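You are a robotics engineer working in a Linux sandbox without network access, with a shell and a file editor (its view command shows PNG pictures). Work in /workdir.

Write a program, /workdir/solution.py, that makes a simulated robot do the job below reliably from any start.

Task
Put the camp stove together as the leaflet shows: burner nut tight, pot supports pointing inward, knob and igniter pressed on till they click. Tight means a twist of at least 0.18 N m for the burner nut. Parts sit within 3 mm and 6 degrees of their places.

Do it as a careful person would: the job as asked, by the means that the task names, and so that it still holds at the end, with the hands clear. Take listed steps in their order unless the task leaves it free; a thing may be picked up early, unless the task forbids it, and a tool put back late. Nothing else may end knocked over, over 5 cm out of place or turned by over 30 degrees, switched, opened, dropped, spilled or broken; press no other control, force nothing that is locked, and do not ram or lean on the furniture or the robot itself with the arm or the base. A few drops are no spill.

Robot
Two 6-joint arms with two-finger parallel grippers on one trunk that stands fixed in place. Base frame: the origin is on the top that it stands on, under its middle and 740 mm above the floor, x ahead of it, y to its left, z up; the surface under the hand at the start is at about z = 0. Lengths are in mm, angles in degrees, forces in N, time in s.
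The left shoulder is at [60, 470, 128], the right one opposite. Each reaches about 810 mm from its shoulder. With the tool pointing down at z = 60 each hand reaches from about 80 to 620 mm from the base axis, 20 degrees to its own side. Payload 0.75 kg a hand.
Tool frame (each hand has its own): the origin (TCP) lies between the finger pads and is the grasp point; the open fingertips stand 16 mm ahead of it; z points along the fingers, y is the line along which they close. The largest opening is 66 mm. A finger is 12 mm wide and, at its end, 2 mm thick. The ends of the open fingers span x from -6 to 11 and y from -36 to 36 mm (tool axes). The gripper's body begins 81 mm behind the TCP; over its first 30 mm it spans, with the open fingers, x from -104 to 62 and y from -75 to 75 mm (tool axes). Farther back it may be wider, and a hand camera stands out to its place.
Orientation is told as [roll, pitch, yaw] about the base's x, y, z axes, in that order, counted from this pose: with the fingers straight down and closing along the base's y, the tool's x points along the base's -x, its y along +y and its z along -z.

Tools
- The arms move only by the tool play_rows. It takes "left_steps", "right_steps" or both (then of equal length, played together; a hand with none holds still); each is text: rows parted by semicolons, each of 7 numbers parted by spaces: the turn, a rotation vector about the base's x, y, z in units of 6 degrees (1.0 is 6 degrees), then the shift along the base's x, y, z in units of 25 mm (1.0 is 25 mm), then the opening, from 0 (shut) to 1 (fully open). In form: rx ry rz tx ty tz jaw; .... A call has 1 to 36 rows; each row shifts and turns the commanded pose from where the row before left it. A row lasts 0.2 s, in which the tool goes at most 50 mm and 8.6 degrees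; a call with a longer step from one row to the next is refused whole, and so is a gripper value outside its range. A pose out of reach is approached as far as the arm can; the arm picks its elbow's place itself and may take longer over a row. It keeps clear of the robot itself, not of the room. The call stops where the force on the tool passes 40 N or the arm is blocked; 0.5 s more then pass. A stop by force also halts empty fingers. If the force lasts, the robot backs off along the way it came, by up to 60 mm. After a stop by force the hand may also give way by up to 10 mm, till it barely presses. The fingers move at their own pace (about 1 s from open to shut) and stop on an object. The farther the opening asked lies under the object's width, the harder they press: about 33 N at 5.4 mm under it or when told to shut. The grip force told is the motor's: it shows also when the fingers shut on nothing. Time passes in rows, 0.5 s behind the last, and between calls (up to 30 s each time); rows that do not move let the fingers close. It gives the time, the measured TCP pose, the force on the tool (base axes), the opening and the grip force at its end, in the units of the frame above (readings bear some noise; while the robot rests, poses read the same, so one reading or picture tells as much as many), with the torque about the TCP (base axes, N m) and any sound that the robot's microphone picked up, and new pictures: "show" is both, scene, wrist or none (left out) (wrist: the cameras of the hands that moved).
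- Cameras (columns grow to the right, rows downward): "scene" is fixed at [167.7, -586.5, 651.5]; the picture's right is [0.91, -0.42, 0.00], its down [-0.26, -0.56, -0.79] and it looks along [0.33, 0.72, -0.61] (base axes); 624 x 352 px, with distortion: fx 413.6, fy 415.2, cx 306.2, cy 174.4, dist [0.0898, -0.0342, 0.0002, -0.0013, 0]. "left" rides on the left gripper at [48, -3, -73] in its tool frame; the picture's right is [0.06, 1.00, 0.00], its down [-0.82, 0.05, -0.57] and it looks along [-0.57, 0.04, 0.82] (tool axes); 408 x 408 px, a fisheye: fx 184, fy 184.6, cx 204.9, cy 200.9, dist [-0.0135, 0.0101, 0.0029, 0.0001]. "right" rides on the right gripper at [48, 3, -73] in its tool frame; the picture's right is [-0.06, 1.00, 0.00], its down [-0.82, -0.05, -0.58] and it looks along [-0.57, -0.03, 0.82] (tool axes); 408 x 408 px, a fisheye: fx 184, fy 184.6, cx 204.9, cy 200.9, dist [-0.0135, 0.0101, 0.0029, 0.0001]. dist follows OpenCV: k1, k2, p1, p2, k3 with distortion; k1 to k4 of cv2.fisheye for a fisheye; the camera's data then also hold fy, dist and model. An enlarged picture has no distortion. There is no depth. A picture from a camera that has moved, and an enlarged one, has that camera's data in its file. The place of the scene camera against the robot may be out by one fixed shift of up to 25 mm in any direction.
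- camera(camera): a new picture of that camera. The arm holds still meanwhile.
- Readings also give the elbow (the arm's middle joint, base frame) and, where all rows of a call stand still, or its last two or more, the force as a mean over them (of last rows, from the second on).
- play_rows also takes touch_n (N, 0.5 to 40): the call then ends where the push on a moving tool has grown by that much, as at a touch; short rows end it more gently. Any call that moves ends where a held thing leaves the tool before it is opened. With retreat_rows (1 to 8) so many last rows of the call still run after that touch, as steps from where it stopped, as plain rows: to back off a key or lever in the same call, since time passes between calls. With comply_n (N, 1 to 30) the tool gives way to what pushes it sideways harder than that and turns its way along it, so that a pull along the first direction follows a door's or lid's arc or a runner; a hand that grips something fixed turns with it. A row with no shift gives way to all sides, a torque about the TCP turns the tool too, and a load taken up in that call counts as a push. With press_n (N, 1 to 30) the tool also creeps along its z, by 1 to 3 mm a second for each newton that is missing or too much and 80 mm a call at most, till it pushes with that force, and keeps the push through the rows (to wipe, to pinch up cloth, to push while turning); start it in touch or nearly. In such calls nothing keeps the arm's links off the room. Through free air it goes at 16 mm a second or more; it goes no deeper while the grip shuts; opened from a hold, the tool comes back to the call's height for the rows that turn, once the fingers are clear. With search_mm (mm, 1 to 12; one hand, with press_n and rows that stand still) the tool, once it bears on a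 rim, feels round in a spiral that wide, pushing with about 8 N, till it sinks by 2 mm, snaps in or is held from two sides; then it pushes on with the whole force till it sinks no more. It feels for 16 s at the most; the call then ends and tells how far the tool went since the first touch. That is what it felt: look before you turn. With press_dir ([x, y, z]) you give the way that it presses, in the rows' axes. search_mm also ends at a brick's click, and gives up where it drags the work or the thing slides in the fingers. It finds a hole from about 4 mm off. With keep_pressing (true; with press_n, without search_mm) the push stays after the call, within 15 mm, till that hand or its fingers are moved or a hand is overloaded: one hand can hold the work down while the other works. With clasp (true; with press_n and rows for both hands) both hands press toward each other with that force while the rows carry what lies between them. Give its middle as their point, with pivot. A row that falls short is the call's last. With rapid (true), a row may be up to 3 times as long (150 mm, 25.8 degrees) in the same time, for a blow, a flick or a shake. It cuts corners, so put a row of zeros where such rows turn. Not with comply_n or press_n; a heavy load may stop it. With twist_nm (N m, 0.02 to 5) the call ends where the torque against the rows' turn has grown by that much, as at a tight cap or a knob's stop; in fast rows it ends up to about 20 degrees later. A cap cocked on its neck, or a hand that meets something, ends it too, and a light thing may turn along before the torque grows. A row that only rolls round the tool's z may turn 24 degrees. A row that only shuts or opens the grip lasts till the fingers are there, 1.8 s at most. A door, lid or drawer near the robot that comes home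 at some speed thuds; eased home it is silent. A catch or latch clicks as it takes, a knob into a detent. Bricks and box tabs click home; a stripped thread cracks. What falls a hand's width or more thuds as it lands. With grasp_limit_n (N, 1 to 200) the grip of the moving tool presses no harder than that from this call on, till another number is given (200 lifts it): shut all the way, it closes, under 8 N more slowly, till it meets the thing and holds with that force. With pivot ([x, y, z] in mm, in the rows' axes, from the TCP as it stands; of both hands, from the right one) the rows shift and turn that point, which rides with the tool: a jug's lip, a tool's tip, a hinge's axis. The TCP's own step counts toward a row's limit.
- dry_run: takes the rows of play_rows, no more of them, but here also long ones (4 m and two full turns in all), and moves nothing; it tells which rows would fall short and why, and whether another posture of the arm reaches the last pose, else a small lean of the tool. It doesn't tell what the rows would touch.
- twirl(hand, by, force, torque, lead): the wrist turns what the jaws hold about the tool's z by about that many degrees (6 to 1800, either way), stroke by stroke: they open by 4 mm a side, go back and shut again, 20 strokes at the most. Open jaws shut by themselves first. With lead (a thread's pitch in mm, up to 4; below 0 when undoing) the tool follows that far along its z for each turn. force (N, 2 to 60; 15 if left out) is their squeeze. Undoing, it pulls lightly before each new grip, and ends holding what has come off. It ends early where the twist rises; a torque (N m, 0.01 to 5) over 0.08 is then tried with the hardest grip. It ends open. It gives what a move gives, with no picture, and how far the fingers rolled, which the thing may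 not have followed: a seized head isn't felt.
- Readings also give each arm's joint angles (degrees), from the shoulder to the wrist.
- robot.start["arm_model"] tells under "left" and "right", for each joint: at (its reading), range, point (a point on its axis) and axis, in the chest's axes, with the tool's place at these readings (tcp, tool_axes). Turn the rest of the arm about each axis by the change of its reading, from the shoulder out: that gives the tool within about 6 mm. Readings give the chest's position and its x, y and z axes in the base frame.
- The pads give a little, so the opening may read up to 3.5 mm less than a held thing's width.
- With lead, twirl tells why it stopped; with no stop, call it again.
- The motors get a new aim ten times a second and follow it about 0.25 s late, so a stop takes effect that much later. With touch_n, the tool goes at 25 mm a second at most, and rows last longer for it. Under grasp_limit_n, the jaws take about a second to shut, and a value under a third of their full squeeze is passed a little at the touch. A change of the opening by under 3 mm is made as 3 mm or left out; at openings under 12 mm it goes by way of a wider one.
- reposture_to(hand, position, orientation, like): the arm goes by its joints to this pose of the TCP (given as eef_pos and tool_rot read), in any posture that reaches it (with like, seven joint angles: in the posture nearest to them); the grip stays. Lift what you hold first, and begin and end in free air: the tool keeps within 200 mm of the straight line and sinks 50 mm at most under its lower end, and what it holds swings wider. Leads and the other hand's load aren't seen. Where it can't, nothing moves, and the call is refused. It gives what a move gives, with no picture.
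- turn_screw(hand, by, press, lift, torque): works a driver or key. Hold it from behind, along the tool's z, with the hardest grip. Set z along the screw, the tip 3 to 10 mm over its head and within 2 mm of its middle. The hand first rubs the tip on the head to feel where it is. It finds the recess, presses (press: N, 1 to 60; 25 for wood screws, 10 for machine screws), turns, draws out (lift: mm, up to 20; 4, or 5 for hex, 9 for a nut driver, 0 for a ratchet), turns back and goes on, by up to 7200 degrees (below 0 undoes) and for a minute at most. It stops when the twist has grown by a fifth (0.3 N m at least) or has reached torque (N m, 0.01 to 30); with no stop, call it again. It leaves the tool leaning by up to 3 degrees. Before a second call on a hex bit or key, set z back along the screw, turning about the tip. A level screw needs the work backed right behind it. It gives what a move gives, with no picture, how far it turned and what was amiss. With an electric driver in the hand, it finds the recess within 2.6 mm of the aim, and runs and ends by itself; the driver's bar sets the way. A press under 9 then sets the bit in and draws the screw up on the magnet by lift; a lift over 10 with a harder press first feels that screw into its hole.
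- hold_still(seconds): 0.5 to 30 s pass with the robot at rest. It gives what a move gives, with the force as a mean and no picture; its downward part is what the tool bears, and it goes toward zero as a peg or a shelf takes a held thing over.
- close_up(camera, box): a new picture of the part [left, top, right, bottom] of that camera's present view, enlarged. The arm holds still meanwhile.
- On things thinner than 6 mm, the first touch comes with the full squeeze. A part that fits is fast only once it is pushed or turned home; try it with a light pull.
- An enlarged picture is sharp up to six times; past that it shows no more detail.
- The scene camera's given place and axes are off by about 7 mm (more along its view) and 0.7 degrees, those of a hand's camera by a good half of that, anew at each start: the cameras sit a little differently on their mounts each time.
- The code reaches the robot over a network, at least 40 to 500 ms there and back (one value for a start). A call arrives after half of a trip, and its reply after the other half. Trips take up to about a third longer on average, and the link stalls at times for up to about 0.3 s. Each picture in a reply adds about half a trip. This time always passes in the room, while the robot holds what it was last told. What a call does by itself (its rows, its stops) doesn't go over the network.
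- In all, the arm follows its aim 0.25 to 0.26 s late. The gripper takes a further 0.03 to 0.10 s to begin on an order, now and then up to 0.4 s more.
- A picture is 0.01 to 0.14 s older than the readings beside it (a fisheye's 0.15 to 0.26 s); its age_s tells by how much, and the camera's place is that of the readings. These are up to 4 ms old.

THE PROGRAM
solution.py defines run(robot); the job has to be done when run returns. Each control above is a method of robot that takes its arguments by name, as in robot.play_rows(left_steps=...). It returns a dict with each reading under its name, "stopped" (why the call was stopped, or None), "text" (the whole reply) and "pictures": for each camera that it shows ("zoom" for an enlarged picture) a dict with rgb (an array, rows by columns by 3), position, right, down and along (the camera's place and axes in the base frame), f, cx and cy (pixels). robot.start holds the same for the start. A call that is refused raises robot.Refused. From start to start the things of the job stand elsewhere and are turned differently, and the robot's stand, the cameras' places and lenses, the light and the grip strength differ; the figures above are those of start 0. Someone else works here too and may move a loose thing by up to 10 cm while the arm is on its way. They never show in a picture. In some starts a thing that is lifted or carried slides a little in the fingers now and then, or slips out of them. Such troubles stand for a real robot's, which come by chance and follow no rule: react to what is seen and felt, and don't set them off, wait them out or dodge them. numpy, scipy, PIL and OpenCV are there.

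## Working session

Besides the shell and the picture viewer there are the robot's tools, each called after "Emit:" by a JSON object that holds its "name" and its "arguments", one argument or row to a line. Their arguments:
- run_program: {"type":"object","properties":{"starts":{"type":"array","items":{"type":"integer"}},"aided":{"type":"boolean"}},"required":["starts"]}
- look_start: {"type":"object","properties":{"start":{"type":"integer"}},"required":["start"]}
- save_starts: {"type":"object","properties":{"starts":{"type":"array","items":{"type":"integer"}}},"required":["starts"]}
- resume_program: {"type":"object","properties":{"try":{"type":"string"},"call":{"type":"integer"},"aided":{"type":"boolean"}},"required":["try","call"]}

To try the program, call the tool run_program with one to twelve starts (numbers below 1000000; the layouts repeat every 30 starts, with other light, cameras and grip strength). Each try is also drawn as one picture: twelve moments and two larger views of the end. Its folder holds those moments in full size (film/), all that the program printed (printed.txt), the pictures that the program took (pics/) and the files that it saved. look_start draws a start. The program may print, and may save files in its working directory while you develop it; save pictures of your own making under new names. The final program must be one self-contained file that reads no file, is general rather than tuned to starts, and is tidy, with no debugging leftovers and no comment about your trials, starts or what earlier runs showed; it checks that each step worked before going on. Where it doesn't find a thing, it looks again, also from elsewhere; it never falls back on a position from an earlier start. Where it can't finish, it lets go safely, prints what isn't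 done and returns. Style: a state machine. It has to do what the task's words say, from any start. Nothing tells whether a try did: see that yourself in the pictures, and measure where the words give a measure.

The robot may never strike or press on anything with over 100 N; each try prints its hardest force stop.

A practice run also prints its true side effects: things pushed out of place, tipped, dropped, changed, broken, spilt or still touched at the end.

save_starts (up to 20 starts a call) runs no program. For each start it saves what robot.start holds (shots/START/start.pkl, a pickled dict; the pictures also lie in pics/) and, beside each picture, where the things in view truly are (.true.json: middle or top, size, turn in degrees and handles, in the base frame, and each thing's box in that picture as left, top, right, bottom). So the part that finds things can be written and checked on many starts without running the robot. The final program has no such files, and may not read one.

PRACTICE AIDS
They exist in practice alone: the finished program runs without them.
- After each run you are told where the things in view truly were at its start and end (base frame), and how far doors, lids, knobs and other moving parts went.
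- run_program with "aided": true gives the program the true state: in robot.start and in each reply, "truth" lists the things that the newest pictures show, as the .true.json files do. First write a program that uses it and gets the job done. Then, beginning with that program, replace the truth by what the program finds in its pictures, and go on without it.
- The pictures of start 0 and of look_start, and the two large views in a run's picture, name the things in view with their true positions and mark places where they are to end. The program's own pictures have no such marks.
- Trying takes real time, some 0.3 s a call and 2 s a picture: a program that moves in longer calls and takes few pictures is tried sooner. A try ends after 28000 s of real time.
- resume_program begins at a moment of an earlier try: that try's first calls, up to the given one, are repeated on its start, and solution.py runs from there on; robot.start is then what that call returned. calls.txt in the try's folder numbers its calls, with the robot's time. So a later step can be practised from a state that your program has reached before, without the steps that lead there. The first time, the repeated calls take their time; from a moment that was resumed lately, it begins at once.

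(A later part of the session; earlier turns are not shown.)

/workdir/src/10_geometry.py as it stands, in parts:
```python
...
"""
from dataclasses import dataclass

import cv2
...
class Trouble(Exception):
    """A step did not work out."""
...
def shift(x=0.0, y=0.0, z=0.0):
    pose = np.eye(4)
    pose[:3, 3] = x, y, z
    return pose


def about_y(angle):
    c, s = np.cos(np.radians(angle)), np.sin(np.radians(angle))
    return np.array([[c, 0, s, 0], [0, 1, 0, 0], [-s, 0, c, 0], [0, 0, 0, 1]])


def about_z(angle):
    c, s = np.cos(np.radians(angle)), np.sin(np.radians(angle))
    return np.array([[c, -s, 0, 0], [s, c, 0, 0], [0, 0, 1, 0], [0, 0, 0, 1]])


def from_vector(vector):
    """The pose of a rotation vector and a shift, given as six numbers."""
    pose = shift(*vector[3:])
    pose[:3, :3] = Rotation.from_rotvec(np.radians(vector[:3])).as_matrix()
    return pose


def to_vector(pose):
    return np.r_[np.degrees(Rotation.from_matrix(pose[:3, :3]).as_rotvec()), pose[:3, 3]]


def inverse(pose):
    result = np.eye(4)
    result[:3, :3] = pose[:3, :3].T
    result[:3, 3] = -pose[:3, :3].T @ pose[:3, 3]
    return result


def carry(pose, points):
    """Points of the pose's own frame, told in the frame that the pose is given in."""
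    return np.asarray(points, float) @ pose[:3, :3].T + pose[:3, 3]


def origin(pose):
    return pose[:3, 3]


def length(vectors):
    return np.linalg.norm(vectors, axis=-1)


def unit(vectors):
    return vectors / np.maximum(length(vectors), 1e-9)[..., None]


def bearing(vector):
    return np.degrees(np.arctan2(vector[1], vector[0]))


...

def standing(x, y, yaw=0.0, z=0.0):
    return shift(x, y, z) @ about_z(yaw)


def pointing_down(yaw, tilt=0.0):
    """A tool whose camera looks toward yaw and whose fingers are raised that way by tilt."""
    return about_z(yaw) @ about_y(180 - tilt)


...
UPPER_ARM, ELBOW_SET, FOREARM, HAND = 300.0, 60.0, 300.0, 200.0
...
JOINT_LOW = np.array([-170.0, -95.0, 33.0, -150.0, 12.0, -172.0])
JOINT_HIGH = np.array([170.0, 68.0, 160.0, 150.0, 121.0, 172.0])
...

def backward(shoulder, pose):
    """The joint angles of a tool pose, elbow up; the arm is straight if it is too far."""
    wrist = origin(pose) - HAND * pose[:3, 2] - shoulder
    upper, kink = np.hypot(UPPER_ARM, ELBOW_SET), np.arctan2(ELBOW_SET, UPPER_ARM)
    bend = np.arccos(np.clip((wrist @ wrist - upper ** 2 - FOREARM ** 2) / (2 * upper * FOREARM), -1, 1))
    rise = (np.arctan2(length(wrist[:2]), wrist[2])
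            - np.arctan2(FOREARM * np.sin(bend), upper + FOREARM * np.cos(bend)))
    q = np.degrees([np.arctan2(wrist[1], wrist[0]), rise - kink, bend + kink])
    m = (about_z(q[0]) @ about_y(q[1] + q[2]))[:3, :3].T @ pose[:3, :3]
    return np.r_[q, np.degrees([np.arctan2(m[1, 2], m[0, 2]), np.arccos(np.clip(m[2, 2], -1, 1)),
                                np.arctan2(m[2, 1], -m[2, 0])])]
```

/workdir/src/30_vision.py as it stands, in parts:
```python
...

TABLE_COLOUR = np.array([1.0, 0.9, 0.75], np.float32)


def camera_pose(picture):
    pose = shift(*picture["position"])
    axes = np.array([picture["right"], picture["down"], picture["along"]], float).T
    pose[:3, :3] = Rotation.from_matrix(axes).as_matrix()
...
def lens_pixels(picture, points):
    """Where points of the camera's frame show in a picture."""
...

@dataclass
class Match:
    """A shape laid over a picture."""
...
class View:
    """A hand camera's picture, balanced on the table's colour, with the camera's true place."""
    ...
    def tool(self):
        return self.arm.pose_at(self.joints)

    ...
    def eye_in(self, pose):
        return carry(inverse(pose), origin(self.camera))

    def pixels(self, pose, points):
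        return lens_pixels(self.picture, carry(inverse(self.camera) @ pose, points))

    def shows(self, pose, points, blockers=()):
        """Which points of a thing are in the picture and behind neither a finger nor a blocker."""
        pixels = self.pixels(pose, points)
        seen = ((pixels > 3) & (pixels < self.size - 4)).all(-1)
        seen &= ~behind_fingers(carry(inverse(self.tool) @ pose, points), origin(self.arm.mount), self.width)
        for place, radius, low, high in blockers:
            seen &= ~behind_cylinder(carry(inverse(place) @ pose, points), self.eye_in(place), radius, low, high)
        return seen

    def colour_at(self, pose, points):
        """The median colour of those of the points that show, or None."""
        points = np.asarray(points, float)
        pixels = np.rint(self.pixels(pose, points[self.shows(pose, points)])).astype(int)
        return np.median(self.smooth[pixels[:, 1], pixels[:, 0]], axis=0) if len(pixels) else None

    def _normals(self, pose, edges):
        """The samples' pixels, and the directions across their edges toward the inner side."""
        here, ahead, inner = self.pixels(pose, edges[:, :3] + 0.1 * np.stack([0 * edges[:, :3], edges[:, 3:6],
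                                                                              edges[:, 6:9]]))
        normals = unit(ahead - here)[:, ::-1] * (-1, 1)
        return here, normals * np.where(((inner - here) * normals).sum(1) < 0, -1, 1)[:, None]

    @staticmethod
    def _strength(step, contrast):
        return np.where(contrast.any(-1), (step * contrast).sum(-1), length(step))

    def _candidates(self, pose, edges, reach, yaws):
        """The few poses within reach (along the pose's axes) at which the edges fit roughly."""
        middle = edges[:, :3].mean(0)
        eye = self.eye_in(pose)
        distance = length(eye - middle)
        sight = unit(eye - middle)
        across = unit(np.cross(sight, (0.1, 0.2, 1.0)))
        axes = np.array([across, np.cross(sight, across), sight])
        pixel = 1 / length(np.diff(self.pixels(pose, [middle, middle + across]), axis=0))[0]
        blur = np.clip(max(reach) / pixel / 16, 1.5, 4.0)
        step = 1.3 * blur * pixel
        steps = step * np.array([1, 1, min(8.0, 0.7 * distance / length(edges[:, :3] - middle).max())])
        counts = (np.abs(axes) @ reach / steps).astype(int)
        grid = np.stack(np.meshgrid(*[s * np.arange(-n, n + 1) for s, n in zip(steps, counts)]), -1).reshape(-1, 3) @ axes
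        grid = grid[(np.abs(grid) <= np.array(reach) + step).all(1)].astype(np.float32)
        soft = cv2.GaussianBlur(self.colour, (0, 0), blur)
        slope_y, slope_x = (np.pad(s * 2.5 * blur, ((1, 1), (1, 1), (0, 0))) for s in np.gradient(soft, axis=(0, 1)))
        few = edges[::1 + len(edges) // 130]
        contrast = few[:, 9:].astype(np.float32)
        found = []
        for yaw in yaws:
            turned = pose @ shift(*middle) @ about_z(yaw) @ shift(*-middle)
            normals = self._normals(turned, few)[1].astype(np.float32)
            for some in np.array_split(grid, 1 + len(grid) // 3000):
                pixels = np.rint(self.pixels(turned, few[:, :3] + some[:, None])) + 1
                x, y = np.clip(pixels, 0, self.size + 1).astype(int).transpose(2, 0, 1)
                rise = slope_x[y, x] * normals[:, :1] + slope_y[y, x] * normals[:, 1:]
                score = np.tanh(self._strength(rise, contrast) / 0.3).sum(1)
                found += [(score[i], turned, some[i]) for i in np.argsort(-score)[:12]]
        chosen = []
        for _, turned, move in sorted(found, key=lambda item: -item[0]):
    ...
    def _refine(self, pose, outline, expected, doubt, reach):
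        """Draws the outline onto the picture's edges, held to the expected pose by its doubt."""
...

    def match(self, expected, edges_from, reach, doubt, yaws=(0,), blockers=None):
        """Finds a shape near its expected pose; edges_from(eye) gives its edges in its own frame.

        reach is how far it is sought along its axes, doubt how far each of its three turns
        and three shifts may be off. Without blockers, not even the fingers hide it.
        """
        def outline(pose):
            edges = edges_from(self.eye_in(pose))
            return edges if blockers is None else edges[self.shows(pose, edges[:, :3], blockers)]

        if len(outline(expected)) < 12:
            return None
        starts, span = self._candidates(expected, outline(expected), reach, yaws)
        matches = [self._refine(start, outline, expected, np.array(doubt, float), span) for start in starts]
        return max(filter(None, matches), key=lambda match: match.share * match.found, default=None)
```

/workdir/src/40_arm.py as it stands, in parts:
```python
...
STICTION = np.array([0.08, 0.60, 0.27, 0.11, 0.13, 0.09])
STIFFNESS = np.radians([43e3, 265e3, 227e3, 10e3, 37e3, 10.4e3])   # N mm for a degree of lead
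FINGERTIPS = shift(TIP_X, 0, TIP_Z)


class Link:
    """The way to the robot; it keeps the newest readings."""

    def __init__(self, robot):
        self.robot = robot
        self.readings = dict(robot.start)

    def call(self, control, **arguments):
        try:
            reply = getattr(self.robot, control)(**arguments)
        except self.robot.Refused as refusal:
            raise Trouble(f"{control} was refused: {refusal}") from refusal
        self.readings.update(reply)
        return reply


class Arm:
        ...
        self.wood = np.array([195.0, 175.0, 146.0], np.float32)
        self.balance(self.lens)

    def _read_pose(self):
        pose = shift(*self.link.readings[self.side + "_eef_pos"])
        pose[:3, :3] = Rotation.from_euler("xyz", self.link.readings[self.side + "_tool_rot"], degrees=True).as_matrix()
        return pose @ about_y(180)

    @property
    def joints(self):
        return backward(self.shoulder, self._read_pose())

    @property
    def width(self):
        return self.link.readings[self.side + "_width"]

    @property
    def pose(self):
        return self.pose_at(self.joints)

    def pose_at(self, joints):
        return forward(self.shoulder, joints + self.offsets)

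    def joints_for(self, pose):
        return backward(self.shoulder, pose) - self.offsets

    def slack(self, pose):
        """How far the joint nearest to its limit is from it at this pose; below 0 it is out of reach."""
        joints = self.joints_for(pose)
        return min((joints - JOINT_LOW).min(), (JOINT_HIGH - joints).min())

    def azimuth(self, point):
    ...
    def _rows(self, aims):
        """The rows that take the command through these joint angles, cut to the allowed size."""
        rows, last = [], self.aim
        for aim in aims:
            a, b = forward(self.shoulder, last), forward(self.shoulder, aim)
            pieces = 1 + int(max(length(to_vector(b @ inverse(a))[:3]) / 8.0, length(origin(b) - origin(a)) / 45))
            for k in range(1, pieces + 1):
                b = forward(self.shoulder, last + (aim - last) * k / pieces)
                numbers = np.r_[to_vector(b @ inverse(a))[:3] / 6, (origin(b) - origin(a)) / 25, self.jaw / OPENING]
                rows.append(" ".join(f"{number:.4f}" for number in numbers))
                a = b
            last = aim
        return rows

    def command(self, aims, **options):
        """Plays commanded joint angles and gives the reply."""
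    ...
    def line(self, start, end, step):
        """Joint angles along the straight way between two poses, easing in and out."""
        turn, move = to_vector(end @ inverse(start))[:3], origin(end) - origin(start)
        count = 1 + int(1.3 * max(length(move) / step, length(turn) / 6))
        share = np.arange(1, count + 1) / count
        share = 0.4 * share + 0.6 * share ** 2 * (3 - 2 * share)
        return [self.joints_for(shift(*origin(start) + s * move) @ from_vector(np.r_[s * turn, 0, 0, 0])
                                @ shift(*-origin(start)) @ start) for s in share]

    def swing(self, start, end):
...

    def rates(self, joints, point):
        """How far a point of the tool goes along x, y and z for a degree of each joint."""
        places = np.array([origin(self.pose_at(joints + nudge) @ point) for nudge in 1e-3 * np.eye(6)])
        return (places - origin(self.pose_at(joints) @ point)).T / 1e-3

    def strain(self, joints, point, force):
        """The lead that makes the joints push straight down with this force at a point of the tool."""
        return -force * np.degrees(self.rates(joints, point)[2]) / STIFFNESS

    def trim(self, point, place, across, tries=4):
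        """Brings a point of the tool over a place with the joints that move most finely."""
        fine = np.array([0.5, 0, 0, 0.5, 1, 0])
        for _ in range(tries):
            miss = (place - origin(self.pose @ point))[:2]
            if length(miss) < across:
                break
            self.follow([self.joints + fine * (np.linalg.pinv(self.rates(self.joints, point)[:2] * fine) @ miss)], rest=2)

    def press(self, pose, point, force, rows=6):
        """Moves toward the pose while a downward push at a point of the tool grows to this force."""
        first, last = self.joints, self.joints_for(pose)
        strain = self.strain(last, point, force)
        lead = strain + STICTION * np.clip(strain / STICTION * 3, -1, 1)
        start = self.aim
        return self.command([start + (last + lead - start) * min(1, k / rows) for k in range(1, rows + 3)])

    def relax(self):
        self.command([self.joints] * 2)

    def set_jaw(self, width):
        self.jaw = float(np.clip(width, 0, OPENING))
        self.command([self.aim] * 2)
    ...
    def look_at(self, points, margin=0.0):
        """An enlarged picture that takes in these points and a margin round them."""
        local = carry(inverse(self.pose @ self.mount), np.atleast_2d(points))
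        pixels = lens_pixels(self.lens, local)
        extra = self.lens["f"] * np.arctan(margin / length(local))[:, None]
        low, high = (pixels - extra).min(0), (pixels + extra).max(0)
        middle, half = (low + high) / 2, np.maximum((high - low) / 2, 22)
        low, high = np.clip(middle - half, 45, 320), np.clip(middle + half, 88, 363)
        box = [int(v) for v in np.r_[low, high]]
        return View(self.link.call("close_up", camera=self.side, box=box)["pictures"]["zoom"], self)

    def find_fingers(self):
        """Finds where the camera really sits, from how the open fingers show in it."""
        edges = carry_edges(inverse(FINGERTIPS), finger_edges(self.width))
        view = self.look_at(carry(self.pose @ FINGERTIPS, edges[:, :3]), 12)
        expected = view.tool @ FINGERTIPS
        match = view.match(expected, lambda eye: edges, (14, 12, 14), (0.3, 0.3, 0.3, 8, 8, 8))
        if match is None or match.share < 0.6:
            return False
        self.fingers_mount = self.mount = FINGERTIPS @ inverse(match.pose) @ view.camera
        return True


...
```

View /workdir/t/a.png

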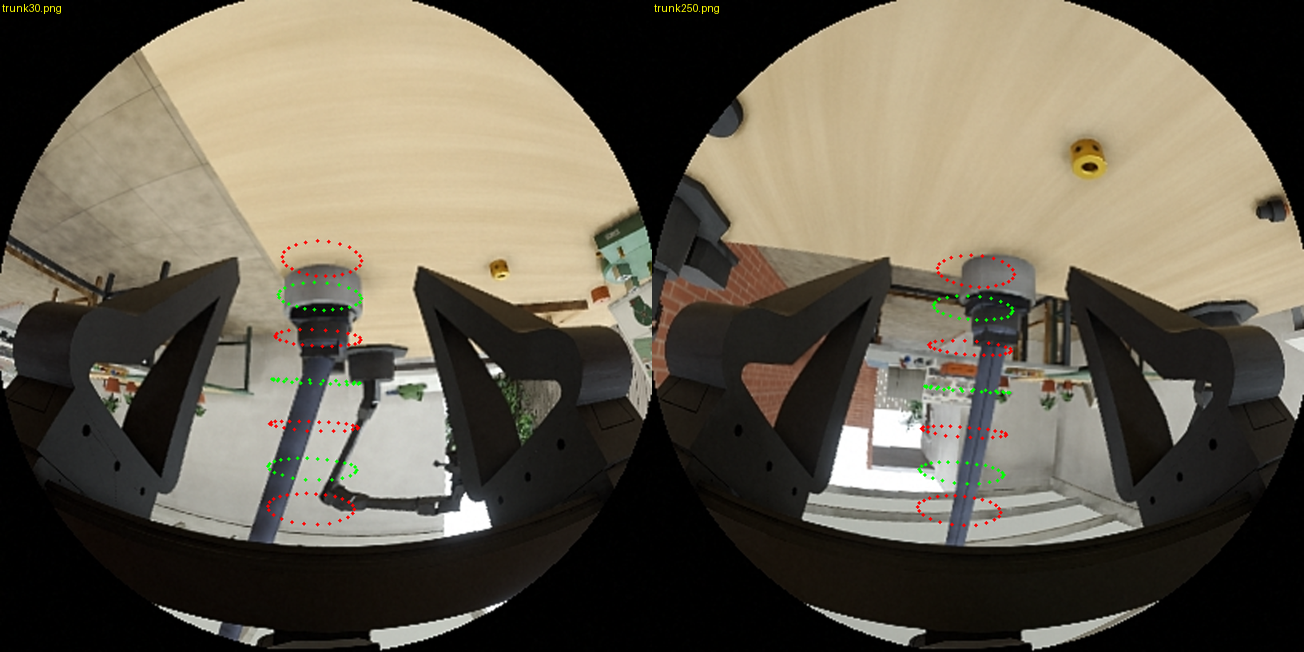

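```bash
cd /workdir && mkdir -p old && cp -r src dev old/ && python3 - <<'E'
import re
p='src/10_geometry.py'; s=open(p).read()
s=s.replace('from dataclasses import dataclass\n','from dataclasses import dataclass, replace\nfrom enum import Enum, IntEnum, auto\n')
s=s.replace('''def standing(x, y''','''def angle_between(poses, pose):
    """How far each of the poses is turned against one pose."""
    return np.degrees(np.arccos(np.clip(((poses[..., :3, :3] * pose[:3, :3]).sum((-1, -2)) - 1) / 2, -1, 1)))


def turned_about(point, rotation, pose):
    """The pose, turned by a rotation vector about a point."""
    return from_vector(np.r_[rotation, point]) @ shift(*-np.asarray(point)) @ pose


def standing(x, y''')
a=s.index('def backward')
s=s[:a]+'''def backward(shoulder, poses):
    """The joint angles of one or many tool poses, elbow up; the arm is straight if it is too far."""
    x, y, z = np.moveaxis(poses[..., :3, 3] - HAND * poses[..., :3, 2] - shoulder, -1, 0)
    upper, kink = np.hypot(UPPER_ARM, ELBOW_SET), np.arctan2(ELBOW_SET, UPPER_ARM)
    bend = np.arccos(np.clip((x * x + y * y + z * z - upper ** 2 - FOREARM ** 2) / (2 * upper * FOREARM), -1, 1))
    turn = np.arctan2(y, x)
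    rise = np.arctan2(np.hypot(x, y), z) - np.arctan2(FOREARM * np.sin(bend), upper + FOREARM * np.cos(bend))
    side = np.stack([-np.sin(turn), np.cos(turn), 0 * turn], -1)
    along = np.stack([np.cos(turn) * np.sin(rise + bend), np.sin(turn) * np.sin(rise + bend), np.cos(rise + bend)], -1)
    hand = np.stack([np.cross(side, along), side, along], -2) @ poses[..., :3, :3]
    return np.degrees(np.stack([turn, rise - kink, bend + kink, np.arctan2(hand[..., 1, 2], hand[..., 0, 2]),
                                np.arccos(np.clip(hand[..., 2, 2], -1, 1)),
                                np.arctan2(hand[..., 2, 1], -hand[..., 2, 0])], -1))


'''
open(p,'w').write(s)
E
cat > src/20_shapes.py <<'E'
# ------------------------------------------------------------ solids and edges

@dataclass(frozen=True)
class Solid:
    """A box between two corners in its pose's frame, or the upright cylinder within that box."""
    low: np.ndarray
    high: np.ndarray
    round: bool
    pose: np.ndarray

    def moved(self, pose):
        return replace(self, pose=pose @ self.pose)

    def distance(self, points):
        points = carry(inverse(self.pose), points)
        gaps = np.maximum(self.low - points, points - self.high)
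        if self.round:
            gaps = np.stack([length(points[..., :2]) - self.high[0], gaps[..., 2]], -1)
        return length(np.maximum(gaps, 0)) + np.minimum(gaps.max(-1), 0)

    def hides(self, points, eye, margin):
        """Which points the solid, grown by the margin, hides from the eye."""
        points, eye = carry(inverse(self.pose), points), carry(inverse(self.pose), eye)
        ray = np.where(np.abs(eye - points) < 1e-6, 1e-6, eye - points)
        enter, leave = np.sort([(self.low - margin - points) / ray, (self.high + margin - points) / ray], axis=0)
        enter, leave = np.maximum(enter.max(1), 0), np.minimum(leave.min(1), 1)
        if not self.round:
            return enter < leave
        nearest = np.clip(-(points * ray)[:, :2].sum(1) / (ray[:, :2] ** 2).sum(1), enter, leave)
        return (enter < leave) & (length((points + nearest[:, None] * ray)[:, :2]) < self.high[0] + margin)


def box(low, high):
    return Solid(np.array(low, float), np.array(high, float), False, np.eye(4))


def cylinder(radius, low, high, x=0.0, y=0.0):
    return Solid(np.array([-radius, -radius, low]), np.array([radius, radius, high]), True, shift(x, y))


def unhidden(points, eye, solids, margin):
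    seen = np.ones(len(points), bool)
    for solid in solids:
        seen &= ~solid.hides(points, eye, margin)
    return seen


# What an edge's inner side has more of than its outer side, as red, green, blue.
ANY, WHITER, GREENER = np.zeros(3), np.array([0.4, 0.4, 0.8]), np.array([-1.2, 1.0, 0.2])
DARKER, YELLOWER, BLUER = np.full(3, -0.6), np.array([0.9, 0.4, 0]), np.array([-0.8, 0, 1.3])


def edge_line(start, end, count, inward=(0, 0, 0), contrast=ANY):
    """Edge samples, one to a row: place, direction, inner side and contrast."""
    start, end = np.array(start, float), np.array(end, float)
    along = 0.1 + 0.8 * (np.arange(count) + 0.5) / count
    return np.c_[start + along[:, None] * (end - start),
                 np.tile(np.r_[unit(end - start), unit(np.array(inward, float)), contrast], (count, 1))]


def edge_arc(centre, radius, count, contrast=ANY, first=0.0, last=360.0):
    angle = np.radians(np.linspace(first, last, count, endpoint=False))
    out = np.c_[np.cos(angle), np.sin(angle), 0 * angle]
    return np.c_[centre + radius * out, np.cross([0, 0, 1], out), -out, np.tile(contrast, (count, 1))]


def edge_rectangle(half_x, half_y, counts, contrast):
    edges = []
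    for s in (1, -1):
        edges.append(edge_line((-half_x, s * half_y, 0), (half_x, s * half_y, 0), counts[0], (0, -s, 0), contrast))
        edges.append(edge_line((s * half_x, -half_y, 0), (s * half_x, half_y, 0), counts[1], (-s, 0, 0), contrast))
    return np.vstack(edges)


def carry_edges(pose, edges):
    turn = pose[:3, :3].T
    return np.c_[carry(pose, edges[:, :3]), edges[:, 3:6] @ turn, edges[:, 6:9] @ turn, edges[:, 9:]]


# ---------------------------------------------------------------- the hand

# The fingertips' middle and end in the tool frame, and the widest opening.
TIP_X, TIP_Z, OPENING = 3.5, 16.0, 66.0
FINGERTIPS = shift(TIP_X, 0, TIP_Z)


def finger_corners(width, side):
    """A finger's outline as its camera sees it, from its back over the tip to its far edge."""
    corners = np.array([(8.76, 10.8, -4), (4.97, 1.38, TIP_Z), (4.97, -0.07, TIP_Z),
                        (-4.96, -0.07, TIP_Z), (-12, 1.87, -4)])
    return (corners + (TIP_X, width / 2, 0)) * (1, side, 1)


def finger_edges(width):
    edges = []
    for side in (1, -1):
        back, outer, near, far, flank = finger_corners(width, side)
        edges += [edge_line(back, outer, 12, (0, 0, -1), DARKER), edge_line(outer, near, 2, (0, 0, -1), DARKER),
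                  edge_line(near, far, 12, (0, side, 0), DARKER), edge_line(far, flank, 12, (0, side, 0), DARKER)]
    return np.vstack(edges)


def behind_fingers(points, eye, width, margin=0.012):
    """Which points, given in the tool frame, lie in line with a finger as seen from the eye."""
    rays = unit(points - eye)
    hidden = np.zeros(len(points), bool)
    for side in (1, -1):
        corners = finger_corners(width, side) - eye
        normals = unit(np.cross(corners[:-1], corners[1:]))
        normals *= np.sign(normals @ (corners[0] + corners[-1]))[:, None]
        hidden |= (rays @ normals.T > -margin).all(-1)
    return hidden


@cache
def hand_balls(width):
    """Balls that cover the hand at an opening: their middles in the tool frame, and their radii."""
    balls = []
    for back in (0, 5, 10, 16, 23, 31, 40, 50, 61):
        balls += [(x, side * (width / 2 + out), TIP_Z - back, 0.8 + 0.09 * back)
                  for x in np.linspace(-1.5 - 0.385 * back, 8.5 + 0.35 * back, 3)
                  for out in (0, min(2 + 0.46 * back, 26)) for side in (1, -1)]
    balls += [(x, y, z, 8) for x in (-18, 22) for y in np.linspace(-74, 74, 11) for z in (-68, -95)]
    balls += [(x, y, z, 6) for x in (44, 62) for y in (-8, 8) for z in (-70, -91)]
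    balls += [(x, y, z, 8) for x in (-33, -55, -83, -111) for y in (-21, 0, 21) for z in (-92, -133)]
    balls += [(0, 0, z, 45) for z in (-130, -165, -200)]
    balls = np.array(balls)
    return balls[:, :3], balls[:, 3]


@dataclass(frozen=True)
class Grip:
    """A way to hold a thing."""
    held: np.ndarray    # the thing's pose in the tool frame
    tilt: float         # between the fingers and the thing's axis
    cost: float


def grip_down_to(height, tilt, yaw=0.0, cost=0.0):
    """The grip on a thing's z axis whose fingertips reach down to this height."""
    inset = 5.0
    height += inset * (abs(np.cos(np.radians(tilt))) + abs(np.sin(np.radians(tilt))))
    return Grip(inverse(shift(z=height) @ pointing_down(yaw, tilt) @ shift(-TIP_X, 0, inset - TIP_Z)), tilt, cost)


# --------------------------------------------------------------- the things

class Colour(IntEnum):
    WOOD = 0
    DARK = 1
    GREY = 2
    BRASS = 3
    COPPER = 4
    RED = 5
    GREEN = 6
    HIDDEN = 7


ANY_SPIN = np.array([about_z(angle) for angle in range(0, 360, 10)])
TILTS = {0: 0.0, 10: 0.15, 20: 0.4, 30: 0.9, 40: 1.8, -15: 0.8}     # and what each costs


class Turned:
    """A round part. Its frame has the origin at the middle of its foot and z along its axis."""
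    spins = ANY_SPIN

    def __init__(self, name, cylinders, circles, paint, bite, tilts=TILTS):
        """Takes its cylinders (radius, from z, to z), the circles that show as edges (radius, z), the
        colours that show on circles (colour, radius, z), and how far below its top the fingertips reach."""
        self.name, self.cylinders, self.circles, self.paint, self.bite = name, cylinders, circles, paint, bite
        self.solids = [cylinder(*sizes) for sizes in cylinders]
        self.radius = max(radius for radius, _, _ in cylinders)
        self.height = max(high for _, _, high in cylinders)
        self.width = 2 * self.radius
        self.colour = paint[0][0]
        self.grips = [grip_down_to(self.height - bite, tilt, cost=cost) for tilt, cost in tilts.items()]
        self.landmarks = np.vstack([edge_arc((0, 0, z), self.radius, 8)[:, :3] for z in (0, self.height)])

    def edges(self, eye):
        """The edges that are seen from the eye, in the thing's frame."""
        edges = [edge_arc((0, 0, z), radius, int(14 + 2 * radius)) for radius, z in self.circles]
        for radius, low, high in self.cylinders:
            spread = np.degrees(np.arccos(min(1.0, radius / max(length(eye[:2]), 1e-6))))
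            if spread > 30:
                for side in (1, -1):
                    x, y, _ = carry(about_z(bearing(eye) + side * spread), (radius, 0, 0))
                    edges.append(edge_line((x, y, low), (x, y, high), int(2 + (high - low) / 2.5)))
        edges = np.vstack(edges)
        return edges[unhidden(edges[:, :3], eye, self.solids, -0.15)]


class Support:
    """A pot support. Its frame has the origin under its leg and its arm along -x."""
    name, width, bite = "pot support", 5.0, 16.0
    spins = np.eye(4)[None]
    solids = [box((-7, -2.5, 0), (7, 2.5, 72)), box((-30, -2.5, 58), (10, 2.5, 72))]
    landmarks = np.array([(7, 0, 0), (-7, 0, 0), (10, 0, 74), (-30, 0, 74)], float)
    # The camera sees the foot only from the side without the arm.
    grips = [grip_down_to(58, 0, 180), grip_down_to(58, 15, 180, 1.5), grip_down_to(58, -15, 180, 2.0),
             grip_down_to(58, 0, 0, 4.0), grip_down_to(58, 15, 0, 4.5)]

    def edges(self, eye):
        ridge = [(10 - 4 * k, 74 - 1.5 * (k % 2)) for k in range(11)]
        edges = [edge_line((x, -2.5, z), (x, 2.5, z), 2) for x, z in ridge[1:-1]]
        edges += [edge_line((x, -2.5, z), (x, 2.5, z), 6, (-x, 0, 0), BLUER) for x, z in (ridge[0], ridge[-1])]
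        edges.append(edge_line((7, -2.5, 0), (7, 2.5, 0), 8))
        for y in (2.5, -2.5):
            edges += [edge_line((a[0], y, a[1]), (b[0], y, b[1]), 3, (0, -y, 0), BLUER)
                      for a, b in zip(ridge, ridge[1:])]
            edges += [edge_line((7, y, 0), (7, y, 50), 20), edge_line((10, y, 66), (10, y, 74), 4)]
        edges = np.vstack(edges)
        return edges[unhidden(edges[:, :3], eye, self.solids, -0.3)]


class Stove:
    """The stove's base. Its frame has the origin under the burner post and the control tab along -y."""
    name, width, bite = "stove base", 9.0, 25.0
    spins = ANY_SPIN
    radius, top, tab_side, tab_end, post_top = 80.0, 20.5, 52.0, 126.0, 85.0
    stem, hole = (28.0, -104.0, 34.0), (-30.0, -104.0, 20.5)
    sockets = [about_z(45 + 90 * k) @ shift(60, 0, 39) for k in range(4)]
    solids = ([cylinder(radius, 0, top), box((-tab_side, -tab_end, 0), (tab_side, 0, top)),
               cylinder(4.5, top, post_top), cylinder(3, top, stem[2], *stem[:2])]
              + [box((-12, -7, -18), (12, 7, 0)).moved(socket) for socket in sockets])
    landmarks = np.vstack([edge_arc((0, 0, top), radius, 16)[:, :3],
                           [(x, -y, 20) for x in (-52, 0, 52, 64) for y in (90, 126)]])
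    grips = [grip_down_to(height, tilt, cost=cost + extra)
             for height, extra in ((60, 0), (77, 2)) for tilt, cost in TILTS.items()]

    def edges(self, eye):
        side, end, top = self.tab_side, self.tab_end, self.top
        rim = np.vstack([edge_arc((0, 0, 16.8), self.radius, 50, GREENER, -45, 225),
                         edge_line((-side, -end, top), (side, -end, top), 18, (0, 1, 0), GREENER)]
                        + [edge_line((x, -66, top), (x, -end, top), 12, (-x, 0, 0), GREENER) for x in (side, -side)])
        wall_seen = (unit(eye - rim[:, :3]) * rim[:, 6:9]).sum(1) < 0
        rim[wall_seen, 9:] = -0.8 * DARKER
        socket = np.vstack([edge_rectangle(12, 7, (7, 4), WHITER), edge_rectangle(7.35, 2.8, (5, 2), -WHITER)])
        return np.vstack([rim, edge_arc(self.hole, 6.1, 14, DARKER), edge_arc(self.stem, 2.05, 6, YELLOWER),
                          edge_arc((0, 0, self.post_top), 3.05, 8, YELLOWER)]
                         + [carry_edges(place, socket) for place in self.sockets])


class Block:
    """The wooden block that the supports stand in. Its frame has the origin under their middle."""
    name = "wooden block"
    solids = [box((-75, -57.5, 0), (75, 122.5, 20))]
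    slots = [standing(x, y, 0 if x > 0 else 180, 6) for x in (44, -44) for y in (32.5, -32.5)]
    hole = (0, 92, 20)


class Leaflet:
    """The leaflet's stand. Its frame has the origin under the middle of its front edge and x to its back."""
    name = "leaflet"
    solids = [box((0, -212, 0), (193, 212, 4)), box((0, -212, 0), (30, 212, 308)).moved(about_y(30))]


COLLAR = Turned("air collar", [(12, 0, 18)], [(11.65, 18), (6.17, 18), (12, 0.2)], [(Colour.BRASS, 9, 18)], 13)
GUARD = Turned("wind guard", [(29, 0, 13)], [(29, 13), (27.4, 13), (29, 0)], [(Colour.GREY, 18, 13)], 10)
HEAD = Turned("burner head", [(19, 0, 23)], [(18.7, 23), (6.2, 23), (19, 0.2)], [(Colour.COPPER, 13, 23)], 10)
DISC = Turned("flame disc", [(23, 0, 9)], [(22.75, 9), (6.17, 9), (23, 0.2)], [(Colour.DARK, 15, 9)], 7.5)
NUT = Turned("burner nut", [(13, 0, 12)], [(12.65, 12), (5.55, 12), (13, 0.2)], [(Colour.BRASS, 9, 12)], 10)
KNOB = Turned("gas knob", [(15, 0, 17), (13, 17, 19)], [(13, 19), (15, 17), (15, 0)], [(Colour.RED, 9, 19)], 15)
IGNITER = Turned("igniter", [(6, 1.5, 14), (10, 14, 27), (6.5, 27, 33)],
                 [(4.5, 0), (6, 1.5), (10, 14), (10, 27), (6.5, 33)],
                 [(Colour.DARK, 10, 20), (Colour.DARK, 6, 6), (Colour.COPPER, 6.5, 30.5)], 16.5,
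                 {**TILTS, -45: 0.0, -40: 0.3, -90: 0.0, 90: 0.0, -70: 0.4, 110: 0.4, -110: 0.8, 70: 0.8, 130: 1.5})
SUPPORT, STOVE, BLOCK, LEAFLET = Support(), Stove(), Block(), Leaflet()

TABLE = box((-70, -900, -50), (900, 900, 0))
ROBOT = [cylinder(50, 0, 55), cylinder(33, 55, 105), cylinder(22, 105, 600, -8),
         cylinder(105, 0, 25, 55, 470), cylinder(105, 0, 25, 55, -470),
         cylinder(70, 25, 170, 60, 470), cylinder(70, 25, 170, 60, -470)]


@dataclass(frozen=True, eq=False)
class Seat:
    """Where a part belongs."""
    pose: np.ndarray    # in the stove's frame
    entry: float        # how far above it the part first meets the stove
    push: float = 3.0   # N, the most that seating it may take
    clicks: bool = False


def post_seat(height):
    return Seat(shift(z=height), STOVE.post_top - height)


SOCKET_SEATS = [Seat(socket @ shift(z=-15), 15, 8) for socket in STOVE.sockets]

# The leaflet's steps: each part and the seats that it may take.
STEPS = ([(COLLAR, [post_seat(22)]), (GUARD, [post_seat(40)]), (HEAD, [post_seat(43)]), (DISC, [post_seat(66)]),
          (NUT, [post_seat(75)])] + 4 * [(SUPPORT, SOCKET_SEATS)]
         + [(IGNITER, [Seat(shift(*STOVE.hole[:2], 6.5), 14, 30, True)]),
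            (KNOB, [Seat(shift(*STOVE.stem[:2], 21.5), 12.5, 30, True)])])


E
sed -i 's/^from enum import Enum, IntEnum, auto$/from enum import Enum, IntEnum, auto\nfrom functools import cache, cached_property/' src/10_geometry.py
python3 - <<'E'
p='src/30_vision.py'; s=open(p).read()
s=s.replace('''TABLE_COLOUR = np.array([1.0, 0.9, 0.75], np.float32)
''','''TABLE_COLOUR = np.array([1.0, 0.9, 0.75], np.float32)
# Each Colour against the table's, in logarithms: brightness, red over green, blue over green.
TINTS = np.array([(-0.08, 0.01, -0.03), (-0.78, -0.10, 0.20), (-0.03, -0.08, 0.13), (-0.08, 0.05, -0.50),
                  (-0.30, 0.26, -0.39), (-0.65, 0.64, 0.09), (-0.22, -0.37, 0.0)], np.float32)
CELL = 2.0  # of the maps in which things are sought
''')
s=s.replace('''@dataclass
class Match:''','''def classify(colours):
    """The Colour nearest to each of these balanced colours."""
    red, green, blue = np.moveaxis(np.log((colours + 0.03) / (TABLE_COLOUR + 0.03)), -1, 0)
    tints = np.stack([green, red - green, blue - green], -1)
    return length((tints[..., None, :] - TINTS) * np.float32([0.35, 1.0, 0.8])).argmin(-1)


def map_cells(xs, ys, height):
    x, y = np.meshgrid(xs, ys, indexing="ij")
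    return np.stack([x, y, np.full(x.shape, height)], -1)


def best_place(cells, inner, outer, outline, reach, yaws):
    """Lays an outline over a map at each place and yaw; gives the best score and that pose.

    outline(points) tells how far points lie outside the thing, which is no wider than reach
    about its origin. The score is the mean of inner within it plus the mean of outer round it.
    """
    span = CELL * np.arange(-int(reach / CELL) - 8, int(reach / CELL) + 9)
    best = -np.inf, None
    for yaw in yaws:
        gap = outline(carry(about_z(-yaw), map_cells(span, span, 0.0)))
        within, around = (gap < 0).astype(np.float32), ((gap > 4) & (gap < 14)).astype(np.float32)
        scores = (cv2.filter2D(inner, -1, within / within.sum(), borderType=cv2.BORDER_CONSTANT)
                  + cv2.filter2D(outer, -1, around / around.sum(), borderType=cv2.BORDER_CONSTANT))
        if scores.max() > best[0]:
            best = scores.max(), standing(*cells.reshape(-1, 3)[scores.argmax(), :2], yaw)
    return best


@dataclass
class Match:''')
a=s.index('    def pixels(self, pose'); b=s.index('    def _normals')
s=s[:a]+'''    def pixels(self, pose, points):
        return lens_pixels(self.picture, carry(inverse(self.camera) @ pose, points))

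    def shows(self, pose, points, blockers):
        """Which points of a thing are in the picture and behind neither a finger nor a blocker."""
        pixels = self.pixels(pose, points)
        return (((pixels > 3) & (pixels < self.size - 4)).all(-1)
                & ~behind_fingers(carry(inverse(self.tool) @ pose, points), origin(self.arm.mount), self.width)
                & unhidden(carry(pose, points), origin(self.camera), blockers, 1.0))

    def colours_at(self, pose, points):
        x, y = np.clip(np.rint(self.pixels(pose, points)), 0, self.size - 1).astype(int).T
        return self.smooth[y, x]

    # Seeking things in a wide picture

    @cached_property
    def labels(self):
        """The Colour of each pixel; the hand and the picture's rim count as hidden."""
        labels = classify(self.colour)
        y, x = np.indices(labels.shape)
        labels[(np.hypot(x - self.picture["cx"], y - self.picture["cy"]) > 185) | (y > 330)] = Colour.HIDDEN
        for side in (1, -1):
            tip = self.pixels(self.tool, finger_corners(self.width, side)[2])
            out, down = side * (x - tip[0]), y - tip[1]
            labels[(out > 0.25 * down - 7) & (down > 0.2 * out - 7)] = Colour.HIDDEN
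        return labels

    def labels_at(self, points):
        x, y = np.moveaxis(np.clip(np.rint(self.pixels(np.eye(4), points)), 0, self.size - 1).astype(int), -1, 0)
        return self.labels[y, x]

    def seek(self, colour, height, outline, reach, yaws=(0,), known=()):
        """Seeks an outline of this colour at this height, apart from the known solids; see best_place."""
        x, y, _ = origin(self.camera)
        cells = map_cells(np.arange(x - 200, x + 380, CELL), np.arange(y - 300, y + 300, CELL), height)
        labels = self.labels_at(cells)
        coloured = np.flatnonzero(labels == colour)
        free = unhidden(cells.reshape(-1, 3)[coloured], origin(self.camera), known, 5.0)
        labels.flat[coloured[~free]] = Colour.HIDDEN
        gains = np.full(len(Colour), 0.3, np.float32)
        gains[[Colour.WOOD, Colour.HIDDEN, colour]] = -0.3, -0.5, 1.0
        return best_place(cells, gains[labels], -(labels == colour).astype(np.float32), outline, reach, yaws)

    # Fitting a shape's edges

'''+s[b:]
s=s.replace('def _candidates(self, pose, edges, reach, yaws):','def _candidates(self, pose, edges, reach, turns):')
s=s.replace('''        for yaw in yaws:
            turned = pose @ shift(*middle) @ about_z(yaw) @ shift(*-middle)
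''','''        for turn in turns:
            turned = pose @ turned_about(middle, turn, np.eye(4))
''')
a=s.index('    def match(self')
s=s[:a]+'''    def match(self, expected, edges_from, reach, doubt, turns=((0, 0, 0),), blockers=None):
        """Finds a shape near its expected pose; edges_from(eye) gives its edges in its own frame.

        It is sought within reach along its axes and at these turns (rotation vectors). doubt is how
        far each of its three turns and three shifts may be off. Without blockers, nothing hides it.
        """
        def outline(pose):
            edges = edges_from(self.eye_in(pose))
            return edges if blockers is None else edges[self.shows(pose, edges[:, :3], blockers)]

        nothing = Match(expected, 0.0, 0, np.eye(6))
        if len(outline(expected)) < 12:
            return nothing
        starts, span = self._candidates(expected, outline(expected), reach, turns)
        matches = [self._refine(start, outline, expected, np.array(doubt, float), span) for start in starts]
        return max(filter(None, matches), key=lambda match: match.share * match.found, default=nothing)

    def match_resting(self, shape, expected, blockers, reach, swivel=0.0, sag=0.5, rise=5.0):
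        """Finds a thing that may have slid by reach, swivelled, risen or sunk, and seem tilted by sag."""
        up = expected[2, :3]
        upright = np.abs(up) > 0.7
        turns = np.linspace(-swivel, swivel, 1 + 2 * int(swivel / 3))[:, None] * up
        doubt = np.r_[np.where(upright, swivel + 2, sag), np.where(upright, rise, reach)]
        return self.match(expected, shape.edges, np.where(upright, rise, reach), doubt, turns, blockers)

    def paint_share(self, shape, pose, blockers):
        """How much of a round part's paint shows in its own colour at this pose."""
        shares = []
        for colour, radius, height in shape.paint:
            points = edge_arc((0, 0, height), radius, 24)[:, :3]
            points = points[self.shows(pose, points, blockers) & unhidden(points, self.eye_in(pose), shape.solids, -0.15)]
            if len(points):
                shares.append(np.mean(classify(self.colours_at(pose, points)) == colour))
        return np.mean(shares) if shares else 0.0


'''
open(p,'w').write(s)

p='src/40_arm.py'; s=open(p).read()
s=s.replace("FINGERTIPS = shift(TIP_X, 0, TIP_Z)\n","")
s=s.replace('''        self.readings = dict(robot.start)
''','''        self.readings = dict(robot.start)
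        self.snaps = 0
''').replace('''        self.readings.update(reply)
''','''        self.readings.update(reply)
        self.snaps += any(line.startswith("heard") and ("snap" in line or "click" in line)
                          for line in reply["text"].splitlines())
''').replace("it keeps the newest readings.","it keeps the newest readings and counts the clicks that are heard.")
s=s.replace('''    def joints_for(self, pose):
        return backward(self.shoulder, pose) - self.offsets

    def slack(self, pose):
        """How far the joint nearest to its limit is from it at this pose; below 0 it is out of reach."""
        joints = self.joints_for(pose)
        return min((joints - JOINT_LOW).min(), (JOINT_HIGH - joints).min())
''','''    def joints_for(self, poses):
        return backward(self.shoulder, poses) - self.offsets

    def slack(self, poses):
        """How far the joint nearest to its limit is from it at each pose; below 0 it is out of reach."""
        joints = self.joints_for(poses)
        return np.minimum(joints - JOINT_LOW, JOINT_HIGH - joints).min(-1)
''')
s=s.replace('''    @property
    def pose(self):''','''    @property
    def twist(self):
        """The torque with which the hand turns what it holds clockwise."""
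        return -np.dot(self.link.readings[self.side + "_wrist_torque"], self.pose[:3, 2])

    @property
    def pose(self):''')
s=s.replace('''        return [self.joints_for(shift(*origin(start) + s * move) @ from_vector(np.r_[s * turn, 0, 0, 0])
                                @ shift(*-origin(start)) @ start) for s in share]
''','''        return [self.joints_for(shift(*s * move) @ turned_about(origin(start), s * turn, start)) for s in share]
''')
a=s.index('    def rates(self'); b=s.index('    def relax')
s=s[:a]+'''    def strain(self, joints, point, force):
        """The lead that makes the joints push with this force (a vector) at a point of the tool."""
        places = np.array([origin(self.pose_at(joints + nudge) @ point) for nudge in 1e-3 * np.eye(6)])
        rates = (places - origin(self.pose_at(joints) @ point)) / 1e-3
        return np.degrees(rates @ force) / STIFFNESS

    def press(self, pose, point, force, rows=6):
        """Moves toward the pose while a downward push at a point of the tool grows to this force."""
        start, joints = self.aim, self.joints_for(pose)
        strain = self.strain(joints, point, (0, 0, -force))
        end = joints + strain + np.clip(3 * strain, -STICTION, STICTION)
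        return self.command([start + (end - start) * min(1, k / rows) for k in range(1, rows + 3)])

    def feel_in(self, force, width):
        """Lets the robot feel round for the hole under what it holds, and push that down it."""
        self.link.call("play_rows", **{self.side + "_steps": ";".join(self._rows([self.aim] * 3))},
                       press_n=force, search_mm=width, press_dir=[0, 0, -1])
        self.aim = self.joints

    def roll(self, angle, step=8.0, **options):
        """Turns the wrist alone, to this commanded angle."""
        start, count = self.aim, 1 + int(abs(angle - self.aim[5]) / step)
        return self.command([np.r_[start[:5], start[5] + (angle - start[5]) * min(1, k / count)]
                             for k in range(1, count + 3)], **options)

'''+s[b:]
s=s.replace('''            pieces = 1 + int(max(length(to_vector(b @ inverse(a))[:3]) / 8.0, length(origin(b) - origin(a)) / 45))
''','''            most = 8.0 if (aim - last)[:5].any() else 22.0
            pieces = 1 + int(max(angle_between(a, b) / most, length(origin(b) - origin(a)) / 45))
''')
s=s.replace("np.clip(middle - half, 45, 320), np.clip(middle + half, 88, 363)","np.clip(middle - half, margins, 320), np.clip(middle + half, 88, 408 - margins)").replace('''        middle, half = (low + high) / 2, np.maximum((high - low) / 2, 22)
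''','''        middle, half = (low + high) / 2, np.maximum((high - low) / 2, 22)
        margins = np.where(half < 45, 15, 45)   # a wide picture is stretched too much near the rim
''')
s=s.replace("        box = [int(v) for v in np.r_[low, high]]\n        return View(self.link.call(\"close_up\", camera=self.side, box=box)[\"pictures\"][\"zoom\"], self)","        reply = self.link.call(\"close_up\", camera=self.side, box=[int(v) for v in np.r_[low, high]])\n        return View(reply[\"pictures\"][\"zoom\"], self)")
s=s.replace('''        if match is None or match.share < 0.6:
            return False
        self.fingers_mount = self.mount = FINGERTIPS @ inverse(match.pose) @ view.camera
        return True
''','''        if match.share < 0.6:
            raise Trouble(f"the {self.side} camera does not make out its fingers")
        self.fingers_mount = self.mount = FINGERTIPS @ inverse(match.pose) @ view.camera
''')
open(p,'w').write(s)
E
grep -n "heard" -r runs/010_start10/printed.txt | head -3; grep -n "tight" runs/009_start11/printed.txt | tail -12 | cut -c1-170
```

```text
107:[502 690s]    <play_rows> None heard: snap
123:[236 376s] tight -58.9 lag 0.00 [  1.27 -10.75  94.89] F [-4.   7.4 -0.7] T [-0.11 -0.11  0.01] w 0.0 25.6 -93.0 -140.0
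124:[238 378s] tight -52.9 lag 0.76 [  1.38 -11.15  94.92] F [-0.2  1.6  0.9] T [-0.17 -0.12  0.03] w 0.0 25.8 -93.0 -140.0
125:[240 380s] tight -46.9 lag 0.57 [  1.86 -11.19  95.63] F [-0.5 -1.7  0.9] T [ 0.   -0.05  0.  ] w 0.0 26.1 -93.0 -140.0
126:[242 381s] tight -40.9 lag 0.30 [  1.85 -11.48  95.73] F [-2.5  3.6 -0.7] T [-0.12 -0.02  0.03] w 0.0 25.9 -93.0 -140.0
127:[244 383s] tight -34.9 lag 0.45 [  1.35 -11.89  95.74] F [-5.1  6.7 -1.8] T [-0.17 -0.03  0.01] w 0.0 26.1 -93.0 -140.0
128:[246 385s] tight -28.9 lag 0.48 [  1.54 -11.84  96.24] F [-5.4  8.3 -1.7] T [-0.15 -0.01  0.04] w 0.0 25.5 -93.0 -140.0
129:[248 386s] tight -22.9 lag 0.33 [  0.88 -10.6   97.81] F [-2.6  6.5  0.4] T [-0.07  0.01  0.02] w 0.0 25.7 -93.0 -140.0
130:[250 388s] tight -16.9 lag 0.36 [  1.58 -10.67  98.38] F [-7.2 10.  -2.6] T [-0.24 -0.1   0.05] w 0.0 25.2 -93.0 -140.0
131:[252 390s] tight -10.9 lag 0.07 [  1.37 -10.59  98.06] F [-5.9  9.6 -1.2] T [-0.13 -0.14  0.06] w 0.0 25.7 -93.0 -140.0
132:[254 392s] tight -4.9 lag 0.10 [  1.7  -10.58  96.84] F [ 2.4 -3.4  1.9] T [ 0.15  0.15 -0.03] w 0.0 25.7 -93.0 -140.0
133:[256 393s] tight 1.1 lag 0.19 [  1.36 -10.29  97.9 ] F [-0.1  0.9  0.8] T [ 0.05 -0.01  0.03] w 0.0 26.2 -93.0 -140.0
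134:[258 395s] tight 7.1 lag 0.33 [  1.22 -10.49  95.51] F [ 3.4 -7.   1.9] T [ 0.14  0.2  -0.04] w 0.0 25.6 -93.0 -140.0
```

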